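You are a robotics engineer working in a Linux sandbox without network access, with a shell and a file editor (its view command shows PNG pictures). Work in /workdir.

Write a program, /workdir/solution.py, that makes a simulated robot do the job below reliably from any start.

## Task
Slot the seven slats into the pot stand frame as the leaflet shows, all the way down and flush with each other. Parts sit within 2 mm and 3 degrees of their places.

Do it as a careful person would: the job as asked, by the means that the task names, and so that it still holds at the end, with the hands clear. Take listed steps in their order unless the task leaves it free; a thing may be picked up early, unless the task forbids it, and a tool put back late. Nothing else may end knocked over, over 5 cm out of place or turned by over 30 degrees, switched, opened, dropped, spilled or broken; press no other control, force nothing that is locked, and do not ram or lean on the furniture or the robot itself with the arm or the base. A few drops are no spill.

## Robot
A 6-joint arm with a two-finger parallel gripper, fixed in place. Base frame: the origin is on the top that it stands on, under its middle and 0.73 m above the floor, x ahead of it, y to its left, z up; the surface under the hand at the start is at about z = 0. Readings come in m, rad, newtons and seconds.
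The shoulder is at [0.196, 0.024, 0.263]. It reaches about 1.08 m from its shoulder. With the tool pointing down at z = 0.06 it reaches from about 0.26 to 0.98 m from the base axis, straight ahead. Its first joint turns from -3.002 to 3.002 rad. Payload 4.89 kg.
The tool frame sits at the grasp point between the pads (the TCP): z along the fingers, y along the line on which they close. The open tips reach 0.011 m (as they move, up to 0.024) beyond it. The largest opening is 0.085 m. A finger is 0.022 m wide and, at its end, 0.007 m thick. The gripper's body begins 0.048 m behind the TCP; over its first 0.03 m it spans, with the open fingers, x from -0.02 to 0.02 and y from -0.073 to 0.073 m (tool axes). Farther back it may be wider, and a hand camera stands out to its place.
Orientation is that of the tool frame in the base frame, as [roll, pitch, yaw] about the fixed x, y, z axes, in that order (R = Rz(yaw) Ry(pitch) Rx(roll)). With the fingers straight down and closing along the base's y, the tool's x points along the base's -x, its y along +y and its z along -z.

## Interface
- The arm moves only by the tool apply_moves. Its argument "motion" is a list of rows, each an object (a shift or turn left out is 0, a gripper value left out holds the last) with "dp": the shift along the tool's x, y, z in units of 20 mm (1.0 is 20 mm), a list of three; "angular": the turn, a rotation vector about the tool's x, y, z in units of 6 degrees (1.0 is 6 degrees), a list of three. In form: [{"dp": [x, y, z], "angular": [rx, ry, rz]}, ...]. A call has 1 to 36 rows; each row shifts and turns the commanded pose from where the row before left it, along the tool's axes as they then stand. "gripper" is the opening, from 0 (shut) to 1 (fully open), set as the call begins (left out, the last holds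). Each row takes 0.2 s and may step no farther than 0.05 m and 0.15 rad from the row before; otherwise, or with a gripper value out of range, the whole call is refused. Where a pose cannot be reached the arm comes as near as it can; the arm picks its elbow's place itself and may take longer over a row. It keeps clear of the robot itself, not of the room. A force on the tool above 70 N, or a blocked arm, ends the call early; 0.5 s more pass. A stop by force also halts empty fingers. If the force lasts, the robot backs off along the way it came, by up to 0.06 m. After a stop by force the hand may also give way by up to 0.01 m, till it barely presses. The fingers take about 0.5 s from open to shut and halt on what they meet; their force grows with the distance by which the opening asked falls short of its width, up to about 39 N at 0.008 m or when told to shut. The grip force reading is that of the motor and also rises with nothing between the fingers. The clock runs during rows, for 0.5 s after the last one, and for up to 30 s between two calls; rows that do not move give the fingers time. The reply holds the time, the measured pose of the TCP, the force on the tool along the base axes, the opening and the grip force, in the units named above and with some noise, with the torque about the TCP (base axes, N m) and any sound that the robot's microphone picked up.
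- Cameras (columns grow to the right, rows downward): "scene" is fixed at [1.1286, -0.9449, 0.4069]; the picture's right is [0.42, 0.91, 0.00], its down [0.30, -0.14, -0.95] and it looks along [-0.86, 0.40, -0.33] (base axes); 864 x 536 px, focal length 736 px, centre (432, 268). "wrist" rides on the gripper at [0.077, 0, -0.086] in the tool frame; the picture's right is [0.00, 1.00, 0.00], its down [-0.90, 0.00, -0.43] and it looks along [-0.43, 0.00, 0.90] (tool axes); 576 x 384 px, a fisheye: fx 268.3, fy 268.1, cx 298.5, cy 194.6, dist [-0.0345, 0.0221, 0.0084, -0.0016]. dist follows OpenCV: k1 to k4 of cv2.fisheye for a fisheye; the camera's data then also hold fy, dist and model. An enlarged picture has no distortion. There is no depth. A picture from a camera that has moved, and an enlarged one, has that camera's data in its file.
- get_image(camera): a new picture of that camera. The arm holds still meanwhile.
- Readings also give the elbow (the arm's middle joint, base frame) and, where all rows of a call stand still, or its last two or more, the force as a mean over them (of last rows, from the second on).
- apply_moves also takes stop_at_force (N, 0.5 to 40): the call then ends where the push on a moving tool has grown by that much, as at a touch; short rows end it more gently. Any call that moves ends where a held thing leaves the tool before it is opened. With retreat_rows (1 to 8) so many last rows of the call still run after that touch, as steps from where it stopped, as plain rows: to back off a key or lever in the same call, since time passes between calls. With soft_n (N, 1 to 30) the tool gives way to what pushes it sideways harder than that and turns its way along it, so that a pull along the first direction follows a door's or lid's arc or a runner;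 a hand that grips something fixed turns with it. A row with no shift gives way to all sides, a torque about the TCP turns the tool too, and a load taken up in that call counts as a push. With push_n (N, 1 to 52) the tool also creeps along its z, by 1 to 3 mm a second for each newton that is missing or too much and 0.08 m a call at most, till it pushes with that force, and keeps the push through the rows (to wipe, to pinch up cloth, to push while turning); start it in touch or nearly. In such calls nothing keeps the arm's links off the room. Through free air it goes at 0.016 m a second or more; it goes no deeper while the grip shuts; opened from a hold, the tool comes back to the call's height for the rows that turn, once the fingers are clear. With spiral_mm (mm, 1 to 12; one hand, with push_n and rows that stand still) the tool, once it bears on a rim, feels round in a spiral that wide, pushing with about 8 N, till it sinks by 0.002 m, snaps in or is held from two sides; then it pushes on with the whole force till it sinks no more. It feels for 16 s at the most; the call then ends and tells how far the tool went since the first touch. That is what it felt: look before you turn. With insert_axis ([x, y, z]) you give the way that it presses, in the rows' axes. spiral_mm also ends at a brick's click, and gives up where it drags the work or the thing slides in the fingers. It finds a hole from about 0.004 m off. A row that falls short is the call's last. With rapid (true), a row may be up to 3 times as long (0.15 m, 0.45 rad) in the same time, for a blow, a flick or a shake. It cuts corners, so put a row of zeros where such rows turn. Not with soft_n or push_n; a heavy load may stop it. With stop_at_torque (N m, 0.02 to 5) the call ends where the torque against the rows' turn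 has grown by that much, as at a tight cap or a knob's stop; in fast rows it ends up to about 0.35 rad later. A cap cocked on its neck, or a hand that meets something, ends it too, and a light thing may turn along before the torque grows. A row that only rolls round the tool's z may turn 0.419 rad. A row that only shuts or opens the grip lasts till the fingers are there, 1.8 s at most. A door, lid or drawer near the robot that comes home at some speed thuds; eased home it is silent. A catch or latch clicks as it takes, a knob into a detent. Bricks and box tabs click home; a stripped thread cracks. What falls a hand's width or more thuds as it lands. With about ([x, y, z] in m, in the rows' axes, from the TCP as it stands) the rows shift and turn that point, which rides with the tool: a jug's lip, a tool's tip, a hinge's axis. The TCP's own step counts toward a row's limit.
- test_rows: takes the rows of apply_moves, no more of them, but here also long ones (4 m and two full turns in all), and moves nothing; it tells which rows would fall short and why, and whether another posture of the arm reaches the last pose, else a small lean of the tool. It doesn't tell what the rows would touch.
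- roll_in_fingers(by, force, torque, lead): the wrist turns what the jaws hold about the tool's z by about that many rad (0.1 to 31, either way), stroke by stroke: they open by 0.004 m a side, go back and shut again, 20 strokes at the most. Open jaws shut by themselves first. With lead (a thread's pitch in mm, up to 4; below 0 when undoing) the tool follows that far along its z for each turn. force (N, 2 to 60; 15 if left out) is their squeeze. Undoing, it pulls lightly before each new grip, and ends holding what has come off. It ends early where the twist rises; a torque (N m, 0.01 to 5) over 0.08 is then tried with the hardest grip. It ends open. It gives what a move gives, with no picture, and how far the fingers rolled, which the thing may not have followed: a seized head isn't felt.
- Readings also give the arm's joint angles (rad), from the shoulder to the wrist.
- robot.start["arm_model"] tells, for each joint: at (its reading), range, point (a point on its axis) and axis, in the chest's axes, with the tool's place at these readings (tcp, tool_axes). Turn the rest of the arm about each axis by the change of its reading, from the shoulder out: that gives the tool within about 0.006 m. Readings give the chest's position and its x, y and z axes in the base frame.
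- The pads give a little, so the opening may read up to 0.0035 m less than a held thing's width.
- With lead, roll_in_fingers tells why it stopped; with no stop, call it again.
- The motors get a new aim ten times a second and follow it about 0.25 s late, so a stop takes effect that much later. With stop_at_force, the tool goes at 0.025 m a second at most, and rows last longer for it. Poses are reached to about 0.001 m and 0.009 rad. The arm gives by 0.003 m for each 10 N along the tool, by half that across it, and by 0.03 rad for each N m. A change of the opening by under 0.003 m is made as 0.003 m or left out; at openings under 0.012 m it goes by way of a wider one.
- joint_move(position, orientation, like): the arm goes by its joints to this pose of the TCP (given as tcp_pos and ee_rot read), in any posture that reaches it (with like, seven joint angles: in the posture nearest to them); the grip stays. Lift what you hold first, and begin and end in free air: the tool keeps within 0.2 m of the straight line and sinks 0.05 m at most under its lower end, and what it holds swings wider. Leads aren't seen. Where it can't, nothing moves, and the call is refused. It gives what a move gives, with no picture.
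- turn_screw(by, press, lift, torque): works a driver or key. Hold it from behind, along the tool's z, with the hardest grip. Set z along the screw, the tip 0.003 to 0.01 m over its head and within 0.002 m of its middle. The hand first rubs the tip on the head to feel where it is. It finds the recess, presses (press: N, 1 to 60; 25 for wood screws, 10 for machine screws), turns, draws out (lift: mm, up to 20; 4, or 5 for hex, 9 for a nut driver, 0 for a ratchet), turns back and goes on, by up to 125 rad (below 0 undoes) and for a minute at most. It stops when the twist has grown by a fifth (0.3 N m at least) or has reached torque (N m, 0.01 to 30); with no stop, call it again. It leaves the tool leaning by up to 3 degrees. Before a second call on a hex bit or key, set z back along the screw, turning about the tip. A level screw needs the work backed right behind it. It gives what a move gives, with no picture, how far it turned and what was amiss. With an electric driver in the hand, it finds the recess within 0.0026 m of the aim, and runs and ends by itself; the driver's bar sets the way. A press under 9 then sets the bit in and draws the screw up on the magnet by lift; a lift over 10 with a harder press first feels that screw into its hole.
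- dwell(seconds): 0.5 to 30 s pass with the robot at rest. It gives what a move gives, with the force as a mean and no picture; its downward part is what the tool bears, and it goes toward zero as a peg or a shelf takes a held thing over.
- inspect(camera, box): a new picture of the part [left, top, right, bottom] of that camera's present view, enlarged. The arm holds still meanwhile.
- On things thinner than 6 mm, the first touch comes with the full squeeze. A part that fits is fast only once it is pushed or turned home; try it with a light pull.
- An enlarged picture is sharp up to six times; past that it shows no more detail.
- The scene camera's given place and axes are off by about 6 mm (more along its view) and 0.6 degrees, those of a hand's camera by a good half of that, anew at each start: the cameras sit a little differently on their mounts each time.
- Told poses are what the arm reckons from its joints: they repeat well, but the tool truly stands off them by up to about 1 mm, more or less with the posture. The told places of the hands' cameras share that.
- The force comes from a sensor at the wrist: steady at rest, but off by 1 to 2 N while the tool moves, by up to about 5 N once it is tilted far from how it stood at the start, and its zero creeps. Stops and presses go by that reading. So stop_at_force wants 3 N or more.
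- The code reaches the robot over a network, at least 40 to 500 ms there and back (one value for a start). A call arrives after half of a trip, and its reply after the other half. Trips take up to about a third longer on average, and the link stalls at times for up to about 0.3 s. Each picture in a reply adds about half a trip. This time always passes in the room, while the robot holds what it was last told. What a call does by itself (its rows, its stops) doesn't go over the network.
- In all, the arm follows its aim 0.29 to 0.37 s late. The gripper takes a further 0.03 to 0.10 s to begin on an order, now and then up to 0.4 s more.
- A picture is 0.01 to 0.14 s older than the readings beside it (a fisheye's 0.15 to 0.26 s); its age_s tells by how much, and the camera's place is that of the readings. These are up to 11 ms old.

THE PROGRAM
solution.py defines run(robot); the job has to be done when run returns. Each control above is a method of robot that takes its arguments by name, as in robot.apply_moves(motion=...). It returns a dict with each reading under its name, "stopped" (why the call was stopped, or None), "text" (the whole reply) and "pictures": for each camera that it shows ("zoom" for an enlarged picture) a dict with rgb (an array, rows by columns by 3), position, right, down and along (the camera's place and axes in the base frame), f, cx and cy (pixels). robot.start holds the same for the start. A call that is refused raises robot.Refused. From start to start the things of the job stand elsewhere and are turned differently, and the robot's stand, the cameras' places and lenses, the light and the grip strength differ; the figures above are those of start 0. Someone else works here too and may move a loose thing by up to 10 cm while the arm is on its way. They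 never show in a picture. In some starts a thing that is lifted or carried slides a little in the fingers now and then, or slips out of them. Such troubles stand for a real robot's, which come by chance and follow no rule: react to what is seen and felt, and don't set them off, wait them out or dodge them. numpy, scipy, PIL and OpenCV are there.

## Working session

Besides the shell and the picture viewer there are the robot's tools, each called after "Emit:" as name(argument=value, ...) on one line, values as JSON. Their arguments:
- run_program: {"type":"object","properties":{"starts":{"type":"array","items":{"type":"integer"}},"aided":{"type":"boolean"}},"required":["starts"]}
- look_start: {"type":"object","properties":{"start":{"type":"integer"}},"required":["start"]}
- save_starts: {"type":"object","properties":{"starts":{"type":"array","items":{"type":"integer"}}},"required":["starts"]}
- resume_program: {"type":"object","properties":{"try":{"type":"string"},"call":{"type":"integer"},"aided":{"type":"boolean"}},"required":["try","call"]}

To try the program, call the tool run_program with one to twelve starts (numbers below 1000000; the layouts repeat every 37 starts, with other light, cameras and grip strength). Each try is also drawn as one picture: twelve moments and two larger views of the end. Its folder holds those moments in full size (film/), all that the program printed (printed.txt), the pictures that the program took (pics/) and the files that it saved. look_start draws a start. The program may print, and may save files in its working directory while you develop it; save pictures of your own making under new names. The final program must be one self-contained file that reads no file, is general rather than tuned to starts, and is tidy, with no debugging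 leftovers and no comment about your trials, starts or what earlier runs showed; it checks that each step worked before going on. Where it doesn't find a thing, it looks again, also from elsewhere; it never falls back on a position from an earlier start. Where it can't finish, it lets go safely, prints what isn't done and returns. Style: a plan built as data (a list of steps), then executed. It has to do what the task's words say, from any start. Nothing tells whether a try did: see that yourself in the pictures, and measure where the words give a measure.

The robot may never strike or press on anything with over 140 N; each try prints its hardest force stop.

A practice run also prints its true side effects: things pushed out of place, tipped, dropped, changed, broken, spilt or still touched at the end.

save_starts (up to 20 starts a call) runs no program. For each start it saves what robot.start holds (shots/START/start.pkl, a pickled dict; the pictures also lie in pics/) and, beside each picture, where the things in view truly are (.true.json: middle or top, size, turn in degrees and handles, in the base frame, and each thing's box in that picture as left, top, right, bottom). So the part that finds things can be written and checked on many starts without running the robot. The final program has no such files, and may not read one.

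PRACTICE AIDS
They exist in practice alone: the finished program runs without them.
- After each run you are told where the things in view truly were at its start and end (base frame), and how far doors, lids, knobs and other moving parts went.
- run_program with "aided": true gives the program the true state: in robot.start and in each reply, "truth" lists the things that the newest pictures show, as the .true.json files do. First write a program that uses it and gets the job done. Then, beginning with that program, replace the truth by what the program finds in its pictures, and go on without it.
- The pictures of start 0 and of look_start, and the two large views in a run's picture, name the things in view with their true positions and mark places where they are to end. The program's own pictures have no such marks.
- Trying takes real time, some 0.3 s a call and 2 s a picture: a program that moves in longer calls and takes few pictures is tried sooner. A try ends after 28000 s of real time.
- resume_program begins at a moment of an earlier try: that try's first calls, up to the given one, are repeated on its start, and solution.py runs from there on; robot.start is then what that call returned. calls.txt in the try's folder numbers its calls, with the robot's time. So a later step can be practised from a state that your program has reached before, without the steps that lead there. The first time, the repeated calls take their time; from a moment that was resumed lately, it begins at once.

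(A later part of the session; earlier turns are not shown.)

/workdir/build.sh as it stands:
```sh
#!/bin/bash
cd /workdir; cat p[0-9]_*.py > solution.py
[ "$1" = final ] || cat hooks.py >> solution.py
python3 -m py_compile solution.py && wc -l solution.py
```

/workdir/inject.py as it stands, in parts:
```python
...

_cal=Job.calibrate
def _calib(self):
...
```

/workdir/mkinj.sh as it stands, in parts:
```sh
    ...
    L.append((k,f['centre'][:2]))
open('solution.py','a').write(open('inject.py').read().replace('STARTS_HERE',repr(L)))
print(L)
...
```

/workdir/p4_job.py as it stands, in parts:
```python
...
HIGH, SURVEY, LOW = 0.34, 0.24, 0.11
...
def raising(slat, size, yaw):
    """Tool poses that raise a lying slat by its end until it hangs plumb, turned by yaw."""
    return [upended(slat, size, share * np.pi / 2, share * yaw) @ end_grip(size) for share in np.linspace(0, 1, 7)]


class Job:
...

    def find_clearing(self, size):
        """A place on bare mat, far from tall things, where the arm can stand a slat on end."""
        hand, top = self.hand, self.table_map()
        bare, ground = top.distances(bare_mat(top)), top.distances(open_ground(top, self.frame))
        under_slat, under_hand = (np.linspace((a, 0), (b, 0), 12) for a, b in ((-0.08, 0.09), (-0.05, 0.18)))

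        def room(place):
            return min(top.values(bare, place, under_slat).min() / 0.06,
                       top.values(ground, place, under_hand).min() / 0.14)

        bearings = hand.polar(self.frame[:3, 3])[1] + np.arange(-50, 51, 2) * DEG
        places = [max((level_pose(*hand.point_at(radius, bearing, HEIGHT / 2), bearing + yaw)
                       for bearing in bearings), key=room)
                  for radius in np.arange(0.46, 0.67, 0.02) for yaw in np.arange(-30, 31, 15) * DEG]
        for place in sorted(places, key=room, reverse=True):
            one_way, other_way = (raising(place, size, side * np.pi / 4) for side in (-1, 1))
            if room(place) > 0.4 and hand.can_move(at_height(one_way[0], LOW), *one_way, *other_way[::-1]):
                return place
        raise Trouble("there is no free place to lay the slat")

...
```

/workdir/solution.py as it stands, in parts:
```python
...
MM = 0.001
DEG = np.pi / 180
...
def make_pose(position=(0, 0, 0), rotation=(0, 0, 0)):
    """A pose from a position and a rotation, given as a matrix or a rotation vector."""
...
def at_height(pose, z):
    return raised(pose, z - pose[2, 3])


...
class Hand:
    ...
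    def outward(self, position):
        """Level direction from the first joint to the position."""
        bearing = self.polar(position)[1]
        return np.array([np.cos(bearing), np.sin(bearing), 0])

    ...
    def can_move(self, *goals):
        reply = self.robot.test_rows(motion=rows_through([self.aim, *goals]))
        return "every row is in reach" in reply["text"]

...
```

```bash
cd /workdir && grep "^hub\|^long\|^short" runs/022_start31/log.txt
```

```text
hub [0.06 0.   0.26]
long -30 0.46 ['ok', 'ok']
long -30 0.48 ['row 9: the arm would meet the ro', 'row 18: the arm would meet the r']
long -30 0.5 ['row 9: the arm would meet the ro', 'row 18: the arm would meet the r']
long -30 0.52 ['ok', 'row 19: the arm would meet the r']
long -30 0.54 ['ok', 'ok']
long -30 0.56 ['ok', 'ok']
long -30 0.58 ['ok', 'ok']
long -30 0.6 ['ok', 'ok']
long -30 0.62 ['ok', 'ok']
long -30 0.64 ['ok', 'ok']
long -30 0.66 ['ok', 'ok']
long -30 0.68 ['row 1: joint 3 at its end (1 is ', 'row 1: joint 3 at its end (1 is ']
long -30 0.7 ['row 1: joint 3 at its end (1 is ', 'row 1: joint 3 at its end (1 is ']
long 0 0.46 ['row 9: the arm would meet the ro', 'row 16: the arm would meet the r']
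long 0 0.48 ['row 9: the arm would meet the ro', 'row 15: the arm would meet the r']
long 0 0.5 ['row 9: the arm would meet the ro', 'row 15: the arm would meet the r']
long 0 0.52 ['row 9: the arm would meet the ro', 'row 16: the arm would meet the r']
long 0 0.54 ['row 9: the arm would meet the ro', 'row 17: the arm would meet the r']
long 0 0.56 ['ok', 'ok']
long 0 0.58 ['ok', 'ok']
long 0 0.6 ['ok', 'ok']
long 0 0.62 ['ok', 'ok']
long 0 0.64 ['ok', 'ok']
long 0 0.66 ['row 1: joint 3 at its end (1 is ', 'row 1: joint 3 at its end (1 is ']
long 0 0.68 ['row 1: joint 3 at its end (1 is ', 'row 1: joint 3 at its end (1 is ']
long 0 0.7 ['row 1: joint 3 at its end (1 is ', 'row 1: joint 3 at its end (1 is ']
long 30 0.46 ['row 9: the arm would meet the ro', 'row 13: the arm would meet the r']
long 30 0.48 ['row 9: the arm would meet the ro', 'row 12: the arm would meet the r']
long 30 0.5 ['row 9: the arm would meet the ro', 'row 12: the arm would meet the r']
long 30 0.52 ['row 9: the arm would meet the ro', 'row 13: the arm would meet the r']
long 30 0.54 ['row 9: the arm would meet the ro', 'row 14: the arm would meet the r']
long 30 0.56 ['row 9: the arm would meet the ro', 'row 16: the arm would meet the r']
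long 30 0.58 ['row 9: the arm would meet the ro', 'row 16: the arm would meet the r']
long 30 0.6 ['ok', 'ok']
long 30 0.62 ['ok', 'ok']
long 30 0.64 ['ok', 'ok']
long 30 0.66 ['ok', 'ok']
long 30 0.68 ['row 1: joint 3 at its end (1 is ', 'row 1: joint 3 at its end (1 is ']
long 30 0.7 ['row 1: joint 3 at its end (1 is ', 'row 1: joint 3 at its end (1 is ']
short -30 0.46 ['row 9: the arm would meet the ro', 'row 18: the arm would meet the r']
short -30 0.48 ['row 9: the arm would meet the ro', 'row 18: the arm would meet the r']
short -30 0.5 ['row 9: the arm would meet the ro', 'row 18: the arm would meet the r']
short -30 0.52 ['ok', 'row 19: the arm would meet the r']
short -30 0.54 ['ok', 'ok']
short -30 0.56 ['ok', 'ok']
short -30 0.58 ['ok', 'ok']
short -30 0.6 ['ok', 'ok']
short -30 0.62 ['ok', 'ok']
short -30 0.64 ['ok', 'ok']
short -30 0.66 ['ok', 'ok']
short -30 0.68 ['ok', 'ok']
short -30 0.7 ['row 1: joint 3 at its end (1 is ', 'row 1: joint 3 at its end (1 is ']
short 0 0.46 ['row 9: the arm would meet the ro', 'row 15: the arm would meet the r']
short 0 0.48 ['row 9: the arm would meet the ro', 'row 15: the arm would meet the r']
short 0 0.5 ['row 9: the arm would meet the ro', 'row 15: the arm would meet the r']
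short 0 0.52 ['row 9: the arm would meet the ro', 'row 16: the arm would meet the r']
short 0 0.54 ['row 9: the arm would meet the ro', 'row 17: the arm would meet the r']
short 0 0.56 ['row 9: the arm would meet the ro', 'row 18: the arm would meet the r']
short 0 0.58 ['ok', 'ok']
short 0 0.6 ['ok', 'ok']
short 0 0.62 ['ok', 'ok']
short 0 0.64 ['ok', 'ok']
short 0 0.66 ['ok', 'ok']
short 0 0.68 ['row 1: joint 3 at its end (1 is ', 'row 1: joint 3 at its end (1 is ']
short 0 0.7 ['row 1: joint 3 at its end (1 is ', 'row 1: joint 3 at its end (1 is ']
short 30 0.46 ['row 9: the arm would meet the ro', 'row 12: the arm would meet the r']
short 30 0.48 ['row 9: the arm would meet the ro', 'row 12: the arm would meet the r']
short 30 0.5 ['row 9: the arm would meet the ro', 'row 12: the arm would meet the r']
short 30 0.52 ['row 9: the arm would meet the ro', 'row 13: the arm would meet the r']
short 30 0.54 ['row 9: the arm would meet the ro', 'row 14: the arm would meet the r']
short 30 0.56 ['row 9: the arm would meet the ro', 'row 15: the arm would meet the r']
short 30 0.58 ['ok', 'row 16: the arm would meet the r']
short 30 0.6 ['ok', 'ok']
short 30 0.62 ['ok', 'ok']
short 30 0.64 ['ok', 'ok']
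short 30 0.66 ['ok', 'ok']
short 30 0.68 ['ok', 'ok']
short 30 0.7 ['row 1: joint 3 at its end (1 is ', 'row 1: joint 3 at its end (1 is ']
```

```bash
cd /workdir && python3 - <<'E'
s=open('p4_job.py').read()
s=s.replace('''                  for radius in np.arange(0.46, 0.67, 0.02) for yaw in np.arange(-30, 31, 15) * DEG]
        for place in sorted(places, key=room, reverse=True):
            one_way, other_way = (raising(place, size, side * np.pi / 4) for side in (-1, 1))
            if room(place) > 0.4 and hand.can_move(at_height(one_way[0], LOW), *one_way, *other_way[::-1]):
                return place
''','''                  for radius in np.arange(0.46, 0.65, 0.02) for yaw in np.arange(-60, 31, 15) * DEG]
        for place in sorted(places, key=room, reverse=True):
            if room(place) > 0.4 and all(self.can_turn_over(size, place, spare) for spare in (-15 * MM, 15 * MM)):
                return place
''')
s=s.replace('''    def find_clearing(self, size):''','''    def can_turn_over(self, size, place, spare):
        """Whether the arm can raise a slat and swing well round it, that much farther out than the place."""
        place = make_pose(spare * self.hand.outward(place[:3, 3])) @ place
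        one_way, other_way = (raising(place, size, side * 55 * DEG) for side in (-1, 1))
        return self.hand.can_move(at_height(one_way[0], LOW), *one_way, *other_way[::-1])

    def find_clearing(self, size):''')
open('p4_job.py','w').write(s)
s=open('inject.py').read()
i=s.index('_cal=Job.calibrate')
open('clear_probe.py','w').write('\n'+s[i:])
E
./build.sh; cat clear_probe.py >> solution.py
```

```text
1433 solution.py
```

Emit:
run_program(starts=[22,23,25,33,34,36,12], aided=true)

```text
start 22: the program ran to its end; ended at 451 s after 214 calls; force stops 0; side effects: none; picture: runs/023_start22/film.png
truly, at the start (base frame, m): pot stand frame middle [0.222, -0.735, 0.01], turned -50.0 degrees; long pale slat middle [0.47, -0.677, 0.01], turned -40.0 degrees; long red slat middle [0.309, -0.829, 0.01], turned 49.0 degrees; long pale slat middle [0.404, -0.886, 0.01], turned -146.0 degrees; short red slat middle [0.285, -0.444, 0.01], turned -103.0 degrees; short pale slat middle [0.428, -0.746, 0.01], turned 147.0 degrees; short pale slat middle [0.129, -0.578, 0.01], turned -123.0 degrees; short red slat middle [0.329, -0.574, 0.01], turned 144.0 degrees; pot stand leaflet middle [0.083, -0.892, 0.133], turned 138.0 degrees; wiring chart middle [-0.335, -0.49, 0.133], turned 135.0 degrees
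truly, at the end (base frame, m): pot stand frame middle [0.222, -0.736, 0.01], turned -50.0 degrees; long pale slat middle [0.25, -0.714, 0.018], turned -50.0 degrees; long red slat middle [0.222, -0.737, 0.018], turned 130.0 degrees; long pale slat middle [0.194, -0.76, 0.018], turned -50.0 degrees; short red slat middle [0.187, -0.695, 0.018], turned -140.0 degrees; short pale slat middle [0.234, -0.751, 0.018], turned 40.0 degrees; short pale slat middle [0.211, -0.723, 0.018], turned -140.0 degrees; short red slat middle [0.257, -0.778, 0.018], turned 40.0 degrees; pot stand leaflet middle [0.083, -0.892, 0.133], turned 138.0 degrees; yellow network plug middle [0.028, -0.458, 0.007], turned -135.0 degrees
slot in the long red slat: the slat is no longer where it was
All seven slats are in the frame, pressed home and flush.

start 23: the program ran to its end; ended at 394 s after 182 calls; force stops 0; side effects: none; picture: runs/023_start23/film.png
truly, at the start (base frame, m): pot stand frame middle [0.32, -0.698, 0.01], turned 140.0 degrees; long pale slat middle [0.492, -0.83, 0.01], turned -132.0 degrees; long red slat middle [0.455, -0.769, 0.01], turned -118.0 degrees; long pale slat middle [0.567, -0.811, 0.01], turned -136.0 degrees; short red slat middle [0.393, -0.484, 0.01], turned -122.0 degrees; short pale slat middle [0.141, -0.616, 0.01], turned 130.0 degrees; short pale slat middle [0.193, -0.575, 0.01], turned -18.0 degrees; short red slat middle [0.495, -0.507, 0.01], turned 77.0 degrees; yellow network plug middle [0.099, -0.458, 0.007], turned -135.0 degrees; wiring chart middle [-0.264, -0.49, 0.133], turned 135.0 degrees; pot stand leaflet middle [0.176, -0.854, 0.133], turned 138.0 degrees; white usb plug middle [0.017, -0.317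, 0.007], turned -135.0 degrees; blue network plug middle [0.181, -0.362, 0.007], turned -135.0 degrees; black round plug middle [0.075, -0.316, 0.007], turned -135.0 degrees
truly, at the end (base frame, m): pot stand frame middle [0.32, -0.698, 0.01], turned 140.0 degrees; long pale slat middle [0.297, -0.726, 0.018], turned -40.0 degrees; long red slat middle [0.32, -0.698, 0.018], turned -40.0 degrees; long pale slat middle [0.343, -0.67, 0.018], turned -40.0 degrees; short red slat middle [0.362, -0.732, 0.018], turned -130.0 degrees; short pale slat middle [0.334, -0.709, 0.018], turned 50.0 degrees; short pale slat middle [0.306, -0.686, 0.018], turned -130.0 degrees; short red slat middle [0.278, -0.664, 0.018], turned 50.0 degrees; pot stand leaflet middle [0.176, -0.854, 0.133], turned 138.0 degrees; yellow network plug middle [0.099, -0.458, 0.007], turned -135.0 degrees; blue network plug middle [0.181, -0.362, 0.007], turned -135.0 degrees
truly, parts that move: safe three key slides from 0 (shut) to 2 (open) mm: -0 at the start, -0 to -0 on the way, -0 at the end; safe two key slides from 0 (shut) to 2 (open) mm: -0 at the start, -0 to -0 on the way, -0 at the end
All seven slats are in the frame, pressed home and flush.

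start 25: the program ran to its end; ended at 446 s after 194 calls; force stops 0; side effects: none; picture: runs/023_start25/film.png
truly, at the start (base frame, m): pot stand frame middle [0.315, -0.654, 0.01], turned -153.0 degrees; long pale slat middle [0.454, -0.782, 0.01], turned 44.0 degrees; long red slat middle [0.433, -0.742, 0.01], turned -132.0 degrees; long pale slat middle [0.567, -0.522, 0.01], turned 139.0 degrees; short red slat middle [0.371, -0.339, 0.01], turned -134.0 degrees; short pale slat middle [0.23, -0.531, 0.01], turned -112.0 degrees; short pale slat middle [0.223, -0.443, 0.01], turned 32.0 degrees; short red slat middle [0.424, -0.442, 0.01], turned 178.0 degrees; pot stand leaflet middle [0.168, -0.84, 0.133], turned 136.0 degrees; wiring chart middle [-0.264, -0.42, 0.133], turned 135.0 degrees
truly, at the end (base frame, m): pot stand frame middle [0.315, -0.655, 0.01], turned -154.0 degrees; long pale slat middle [0.299, -0.622, 0.018], turned 27.0 degrees; long red slat middle [0.316, -0.654, 0.018], turned -154.0 degrees; long pale slat middle [0.332, -0.687, 0.018], turned 26.0 degrees; short red slat middle [0.364, -0.63, 0.018], turned -63.0 degrees; short pale slat middle [0.299, -0.662, 0.018], turned -63.0 degrees; short pale slat middle [0.332, -0.646, 0.018], turned 117.0 degrees; short red slat middle [0.267, -0.678, 0.018], turned 116.0 degrees; pot stand leaflet middle [0.168, -0.84, 0.133], turned 136.0 degrees; yellow network plug middle [0.099, -0.387, 0.007], turned -135.0 degrees
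slot in the long red slat: the slat is no longer where it was
All seven slats are in the frame, pressed home and flush.

start 33: the program ran to its end; ended at 382 s after 176 calls; force stops 0; side effects: none; picture: runs/023_start33/film.png
truly, at the start (base frame, m): pot stand frame middle [0.372, -0.727, 0.01], turned 143.0 degrees; long pale slat middle [0.588, -0.563, 0.01], turned -75.0 degrees; long red slat middle [0.525, -0.772, 0.01], turned -138.0 degrees; long pale slat middle [0.561, -0.843, 0.01], turned -113.0 degrees; short red slat middle [0.364, -0.382, 0.01], turned 140.0 degrees; short pale slat middle [0.494, -0.624, 0.01], turned 105.0 degrees; short pale slat middle [0.275, -0.494, 0.01], turned -139.0 degrees; short red slat middle [0.326, -0.551, 0.01], turned 39.0 degrees; yellow network plug middle [0.169, -0.458, 0.007], turned -135.0 degrees; blue network plug middle [0.251, -0.362, 0.007], turned -135.0 degrees; pot stand leaflet middle [0.21, -0.897, 0.133], turned 136.0 degrees; black round plug middle [0.146, -0.316, 0.007], turned -135.0 degrees; white usb plug middle [0.088, -0.317, 0.007], turned -135.0 degrees
truly, at the end (base frame, m): pot stand frame middle [0.373, -0.728, 0.01], turned 143.0 degrees; long pale slat middle [0.351, -0.757, 0.018], turned -37.0 degrees; long red slat middle [0.373, -0.728, 0.018], turned -37.0 degrees; long pale slat middle [0.394, -0.699, 0.018], turned -37.0 degrees; short red slat middle [0.329, -0.695, 0.018], turned 53.0 degrees; short pale slat middle [0.387, -0.739, 0.018], turned 53.0 degrees; short pale slat middle [0.359, -0.717, 0.018], turned -127.0 degrees; short red slat middle [0.416, -0.76, 0.018], turned 53.0 degrees; pot stand leaflet middle [0.21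, -0.897, 0.133], turned 136.0 degrees; yellow network plug middle [0.169, -0.458, 0.007], turned -135.0 degrees
All seven slats are in the frame, pressed home and flush.

start 34: the program ran to its end; ended at 469 s after 184 calls; force stops 0; side effects: none; picture: runs/023_start34/film.png
truly, at the start (base frame, m): pot stand frame middle [0.32, -0.593, 0.01], turned 141.0 degrees; long pale slat middle [0.436, -0.718, 0.01], turned -138.0 degrees; long red slat middle [0.406, -0.692, 0.01], turned -131.0 degrees; long pale slat middle [0.438, -0.807, 0.01], turned -137.0 degrees; short red slat middle [0.191, -0.484, 0.01], turned -160.0 degrees; short pale slat middle [0.311, -0.344, 0.01], turned 179.0 degrees; short pale slat middle [0.222, -0.302, 0.01], turned -153.0 degrees; short red slat middle [0.479, -0.49, 0.01], turned -94.0 degrees; yellow network plug middle [0.063, -0.352, 0.007], turned -135.0 degrees; pot stand leaflet middle [0.059, -0.734, 0.133], turned 137.0 degrees; blue network plug middle [0.145, -0.256, 0.007], turned -135.0 degrees; black round plug middle [0.04, -0.21, 0.007], turned -135.0 degrees; white usb plug middle [-0.018, -0.211, 0.007], turned -135.0 degrees; wiring chart middle [-0.3, -0.384, 0.133], turned 135.0 degrees
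truly, at the end (base frame, m): pot stand frame middle [0.32, -0.594, 0.01], turned 142.0 degrees; long pale slat middle [0.342, -0.566, 0.018], turned -38.0 degrees; long red slat middle [0.32, -0.594, 0.018], turned -38.0 degrees; long pale slat middle [0.298, -0.622, 0.018], turned -38.0 degrees; short red slat middle [0.277, -0.561, 0.018], turned -128.0 degrees; short pale slat middle [0.334, -0.605, 0.018], turned 52.0 degrees; short pale slat middle [0.306, -0.583, 0.018], turned 52.0 degrees; short red slat middle [0.362, -0.627, 0.018], turned -128.0 degrees; pot stand leaflet middle [0.059, -0.734, 0.133], turned 137.0 degrees; yellow network plug middle [0.063, -0.352, 0.007], turned -135.0 degrees; blue network plug middle [0.145, -0.256, 0.007], turned -135.0 degrees
All seven slats are in the frame, pressed home and flush.

start 36: the program ran to its end; ended at 421 s after 185 calls; force stops 0; side effects: none; picture: runs/023_start36/film.png
truly, at the start (base frame, m): pot stand frame middle [0.317, -0.656, 0.01], turned -123.0 degrees; long pale slat middle [0.51, -0.68, 0.01], turned 55.0 degrees; long red slat middle [0.375, -0.505, 0.01], turned -39.0 degrees; long pale slat middle [0.57, -0.746, 0.01], turned 28.0 degrees; short red slat middle [0.11, -0.53, 0.01], turned 41.0 degrees; short pale slat middle [0.177, -0.577, 0.01], turned -168.0 degrees; short pale slat middle [0.296, -0.381, 0.01], turned -139.0 degrees; short red slat middle [0.4, -0.841, 0.01], turned -161.0 degrees; blue network plug middle [0.145, -0.326, 0.007], turned -135.0 degrees
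truly, at the end (base frame, m): pot stand frame middle [0.318, -0.657, 0.01], turned -123.0 degrees; long pale slat middle [0.288, -0.637, 0.018], turned 57.0 degrees; long red slat middle [0.318, -0.657, 0.018], turned -123.0 degrees; long pale slat middle [0.348, -0.677, 0.018], turned -123.0 degrees; short red slat middle [0.348, -0.612, 0.018], turned 147.0 degrees; short pale slat middle [0.308, -0.672, 0.018], turned -33.0 degrees; short pale slat middle [0.328, -0.642, 0.018], turned -33.0 degrees; short red slat middle [0.288, -0.702, 0.018], turned 147.0 degrees; pot stand leaflet middle [0.065, -0.796, 0.133], turned 139.0 degrees; yellow network plug middle [0.063, -0.423, 0.007], turned -135.0 degrees; blue network plug middle [0.145, -0.326, 0.007], turned -135.0 degrees
truly, parts that move: safe three key slides from 0 (shut) to 2 (open) mm: -0 at the start, -0 to -0 on the way, -0 at the end; safe two key slides from 0 (shut) to 2 (open) mm: -0 at the start, -0 to -0 on the way, -0 at the end; safe six key slides from 0 (shut) to 2 (open) mm: -0 at the start, -0 to -0 on the way, -0 at the end; safe one key slides from 0 (shut) to 2 (open) mm: -0 at the start, -0 to -0 on the way, -0 at the end; safe five key slides from 0 (shut) to 2 (open) mm: -0 at the start, -0 to -0 on the way, -0 at the end
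All seven slats are in the frame, pressed home and flush.

start 12: the program ran to its end; ended at 419 s after 201 calls; force stops 0; side effects: none; picture: runs/023_start12/film.png
truly, at the start (base frame, m): pot stand frame middle [0.351, -0.65, 0.01], turned 122.0 degrees; long pale slat middle [0.408, -0.407, 0.01], turned 159.0 degrees; long red slat middle [0.536, -0.594, 0.01], turned 164.0 degrees; long pale slat middle [0.46, -0.763, 0.01], turned -138.0 degrees; short red slat middle [0.213, -0.453, 0.01], turned 15.0 degrees; short pale slat middle [0.381, -0.494, 0.01], turned 142.0 degrees; short pale slat middle [0.136, -0.587, 0.01], turned 104.0 degrees; short red slat middle [0.265, -0.521, 0.01], turned 28.0 degrees; yellow network plug middle [0.099, -0.387, 0.007], turned -135.0 degrees; wiring chart middle [-0.264, -0.42, 0.133], turned 135.0 degrees; white usb plug middle [0.017, -0.246, 0.007], turned -135.0 degrees; pot stand leaflet middle [0.146, -0.83, 0.133], turned 135.0 degrees; black round plug middle [0.075, -0.245, 0.007], turned -135.0 degrees; blue network plug middle [0.181, -0.291, 0.007], turned -135.0 degrees
truly, at the end (base frame, m): pot stand frame middle [0.351, -0.65, 0.01], turned 122.0 degrees; long pale slat middle [0.32, -0.669, 0.018], turned 122.0 degrees; long red slat middle [0.351, -0.65, 0.018], turned 122.0 degrees; long pale slat middle [0.381, -0.631, 0.018], turned -58.0 degrees; short red slat middle [0.322, -0.604, 0.018], turned -148.0 degrees; short pale slat middle [0.36, -0.665, 0.018], turned 32.0 degrees; short pale slat middle [0.341, -0.635, 0.018], turned 32.0 degrees; short red slat middle [0.379, -0.696, 0.018], turned 32.0 degrees; pot stand leaflet middle [0.146, -0.83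, 0.133], turned 135.0 degrees; yellow network plug middle [0.099, -0.387, 0.007], turned -135.0 degrees
slot in the first short pale slat: the slat slipped out of the fingers
All seven slats are in the frame, pressed home and flush.
```

```bash
cd /workdir && ls runs/023_start12; cat runs/023_start12/printed.txt | head; grep -H CLEARING runs/023_*/log.txt | grep long; for d in runs/023_*; do echo $d proud $(grep -o "proud .*" $d/log.txt | cut -d' ' -f2) slides $(grep -c "  slide" $d/log.txt) sights $(grep -c "view.*sight_seat" $d/log.txt) lineups $(grep -c " line_up " $d/log.txt) closeups $(grep -c "view.*look_along" $d/log.txt) pickfalse $(grep -c "pick False" $d/log.txt); done; grep -h "NOT-THERE" runs/023_*/log.txt | grep -v " press " | cut -c1-250
```

```text
calls.txt
film
film.png
log.txt
pics
printed.txt
rec.pkl
solution.py
slot in the first short pale slat: the slat slipped out of the fingers
All seven slats are in the frame, pressed home and flush.
runs/023_start12/log.txt:CLEARING long [ 0.64 -0.84] 0.030900497 0.10310546
runs/023_start22/log.txt:CLEARING long [ 0.64 -1.21] 0.039319452 0.17815512
runs/023_start23/log.txt:CLEARING long [ 0.48 -1.11] 0.06311939 0.1423125
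runs/023_start25/log.txt:CLEARING long [ 0.64 -0.95] 0.04384429 0.14029074
runs/023_start33/log.txt:CLEARING long [ 0.62 -0.92] 0.04516173 0.090526566
runs/023_start34/log.txt:CLEARING long [ 0.54 -0.84] 0.046603493 0.10537055
runs/023_start36/log.txt:CLEARING long [ 0.6  -0.88] 0.056469575 0.13008937
runs/023_start12 proud -0.4 -0.3 -0.2 -0.4 -0.2 -0.2 -0.3 slides 1 sights 7 lineups 18 closeups 9 pickfalse 0
runs/023_start22 proud -0.5 -0.5 -0.6 -0.5 -0.4 -0.5 -0.6 slides 1 sights 7 lineups 17 closeups 8 pickfalse 0
runs/023_start23 proud -0.6 -0.7 -0.5 -0.6 -0.6 -0.7 -0.7 slides 2 sights 7 lineups 21 closeups 7 pickfalse 0
runs/023_start25 proud -0.9 -0.7 -0.8 -0.9 -0.7 -0.9 -1.0 slides 0 sights 7 lineups 18 closeups 8 pickfalse 0
runs/023_start33 proud -0.9 -0.6 -0.6 -0.5 -0.8 -0.6 -0.7 slides 0 sights 7 lineups 16 closeups 7 pickfalse 0
runs/023_start34 proud -1.1 -0.9 -0.9 -1.0 -1.0 -1.1 -1.0 slides 2 sights 7 lineups 21 closeups 7 pickfalse 0
runs/023_start36 proud -0.9 -0.8 -1.0 -0.8 -0.7 -0.8 -0.9 slides 2 sights 7 lineups 20 closeups 8 pickfalse 0
  #169 359.1 insert z=56.5 lean=0 err [ 0.72  0.43 -3.42 -0.13 -0.14  0.2 ] F [-1.4, 1.0, -0.3] M [-0.12, -0.3, 0.02] w 12.0 NOT-THERE 
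  #139 271.2 insert z=62.4 lean=0 err [-0.47  0.33 -9.82  0.   -0.29  0.29] F [-0.8, -0.4, -0.8] M [0.07, -0.12, 0.01] w 11.9 NOT-THERE 
  #126 272.6 insert z=61.6 lean=0 err [ 0.18  0.93 -9.44 -0.34 -0.03  0.13] F [0.6, 0.2, -0.5] M [-0.06, 0.09, -0.02] w 12.0 NOT-THERE 
  #62 148.0 insert z=50.8 lean=1 err [ 0.51 -0.35 -9.06 -0.01 -0.46 -0.2 ] F [0.6, 0.6, -0.7] M [-0.01, 0.09, -0.03] w 12.0 NOT-THERE 
  #151 388.6 insert z=57.0 lean=1 err [-0.22  1.17 -4.21  0.23 -0.27 -0.15] F [0.0, 0.5, 0.5] M [-0.01, 0.06, -0.01] w 12.0 NOT-THERE 
  #63 129.8 insert z=51.1 lean=0 err [ -0.56   0.41 -10.44  -0.1   -0.1    0.18] F [0.0, 0.5, 0.0] M [-0.04, 0.05, 0.03] w 11.8 NOT-THERE 
  #88 190.6 insert z=51.2 lean=0 err [ 0.28  0.14 -9.87 -0.14 -0.54 -0.01] F [-0.5, 1.1, 0.8] M [-0.11, 0.01, -0.02] w 11.8 NOT-THERE 
```

View /workdir/runs/023_start23/film.png

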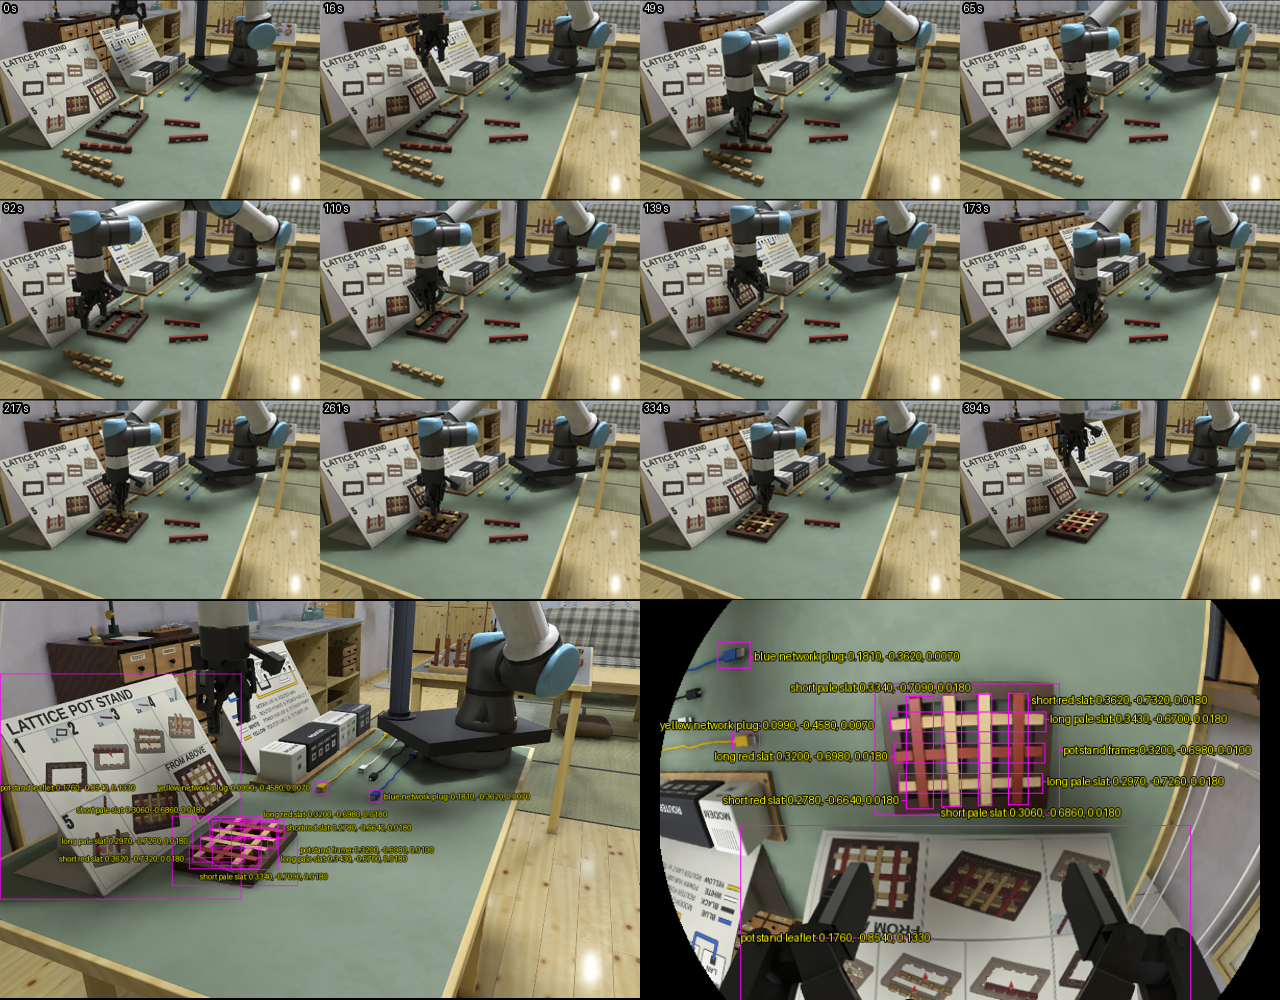

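```bash
cd /workdir && cat build.sh mkinj.sh && cat inject.py && wc -l p*.py && ls runs | tail -20
```

```text
#!/bin/bash
cd /workdir; cat p[0-9]_*.py > solution.py
[ "$1" = final ] || cat hooks.py >> solution.py
python3 -m py_compile solution.py && wc -l solution.py
#!/bin/bash
# usage: mkinj.sh start:scenario ...
cd /workdir; ./build.sh
python3 - "$@" <<'P'
import sys,json
L=[]
for a in sys.argv[1:]:
    s,k=map(int,a.split(':'))
    f=[t for t in json.load(open(f'shots/{s%37}/pics/000_scene.true.json'))['things'] if 'frame' in t['name']][0]
    L.append((k,f['centre'][:2]))
open('solution.py','a').write(open('inject.py').read().replace('STARTS_HERE',repr(L)))
print(L)
P
python3 -m py_compile solution.py

# ---- practice only: let go of slats at awkward places to test the rescue
import os
_log('cwd',os.getcwd())
# seat number: (x, y mm in the frame's axes, yaw deg, roll deg)
SCEN=[
 {0:(0,0,35,0), 1:(0,85,0,0), 3:(0,10,60,0), 5:(50,3,95,0)},
 {0:(60,0,10,0), 2:(0,-20,8,0), 4:(0,110,90,50), 6:(0,0,45,0)},
 {0:(0,10,90,0), 1:(105,0,90,50), 3:(0,60,80,0), 5:(-30,0,80,50)},
 {0:(0,66,0,0), 2:(110,0,5,0), 4:(-18,4,90,0), 6:(80,0,90,0)},
 {0:('s',0,0,50,0), 1:('s',10,14,0,0), 3:('s',30,0,20,0), 5:('s',0,0,0,0)},
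 {0:(0,45,0,50), 1:(0,-50,3,0), 3:(0,0,90,0), 4:(-70,0,20,0), 6:(0,0,0,0)},
]
_ins=Job.insert; _done=set()
def _insert(self,seat):
    k=len(self.filled); sc=SCEN[_PICK(self)]
    if k in sc and k not in _done:
        _done.add(k); x,y,yaw,roll=sc[k][-4:]; h=self.hand
        base=self.frame
        if sc[k][0]=='s':
            h.go(at_height(h.aim,0.2),settle=2); h.look()
            L=[t for t in _TRUTH[0] if 'slat' in t['name'] and abs(t['centre'][2]-0.01)<0.002]
            t=min(L,key=lambda t:np.linalg.norm(np.array(t['centre'][:2])-self.frame[:2,3])); base=level_pose(*t['centre'],t['yaw']*DEG)
        place=base@level_pose(x*MM,y*MM,0,yaw*DEG)
        self.bring(place)
        if roll:
            s=raised(h.pose@self.grip,25*MM)
            h.go(s@inverse(self.grip))
            h.go(s@make_pose(rotation=(roll*DEG,0,0))@inverse(self.grip),settle=2)
        _log('INJECT',k,sc[k])
        h.set_opening(50*MM); h.move(settle=3); h.set_opening(0)
        raise Trouble('injected drop')
    return _ins(self,seat)
Job.insert=_insert
_STARTS=STARTS_HERE
def _PICK(job):
    return min(_STARTS,key=lambda e:np.linalg.norm(np.array(e[1])-job.frame[:2,3]))[0]

_cal=Job.calibrate
def _calib(self):
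    _cal(self)
    for size in ('long','short'):
        try:
            p=self.find_clearing(size); top=self.table_map()
            _log('CLEARING',size,self.hand.polar(p[:3,3]),top.values(top.distances(bare_mat(top)),p,np.linspace((-.08,0),(.09,0),12)).min(),top.values(top.distances(open_ground(top,self.frame)),p,np.linspace((-.05,0),(.18,0),12)).min())
        except Trouble as e: _log('CLEARING',e)
PLAN[1]=Step('measure the frame',_calib)
  167 p1_geometry.py
  364 p2_vision.py
  217 p3_hand.py
  599 p4_job.py
 1347 total
019_start17
019_start18
019_start21
020_start24
020_start26
020_start28
020_start29
021_start28
021_start30
021_start31
021_start32
021_start35
022_start31
023_start12
023_start22
023_start23
023_start25
023_start33
023_start34
023_start36
```

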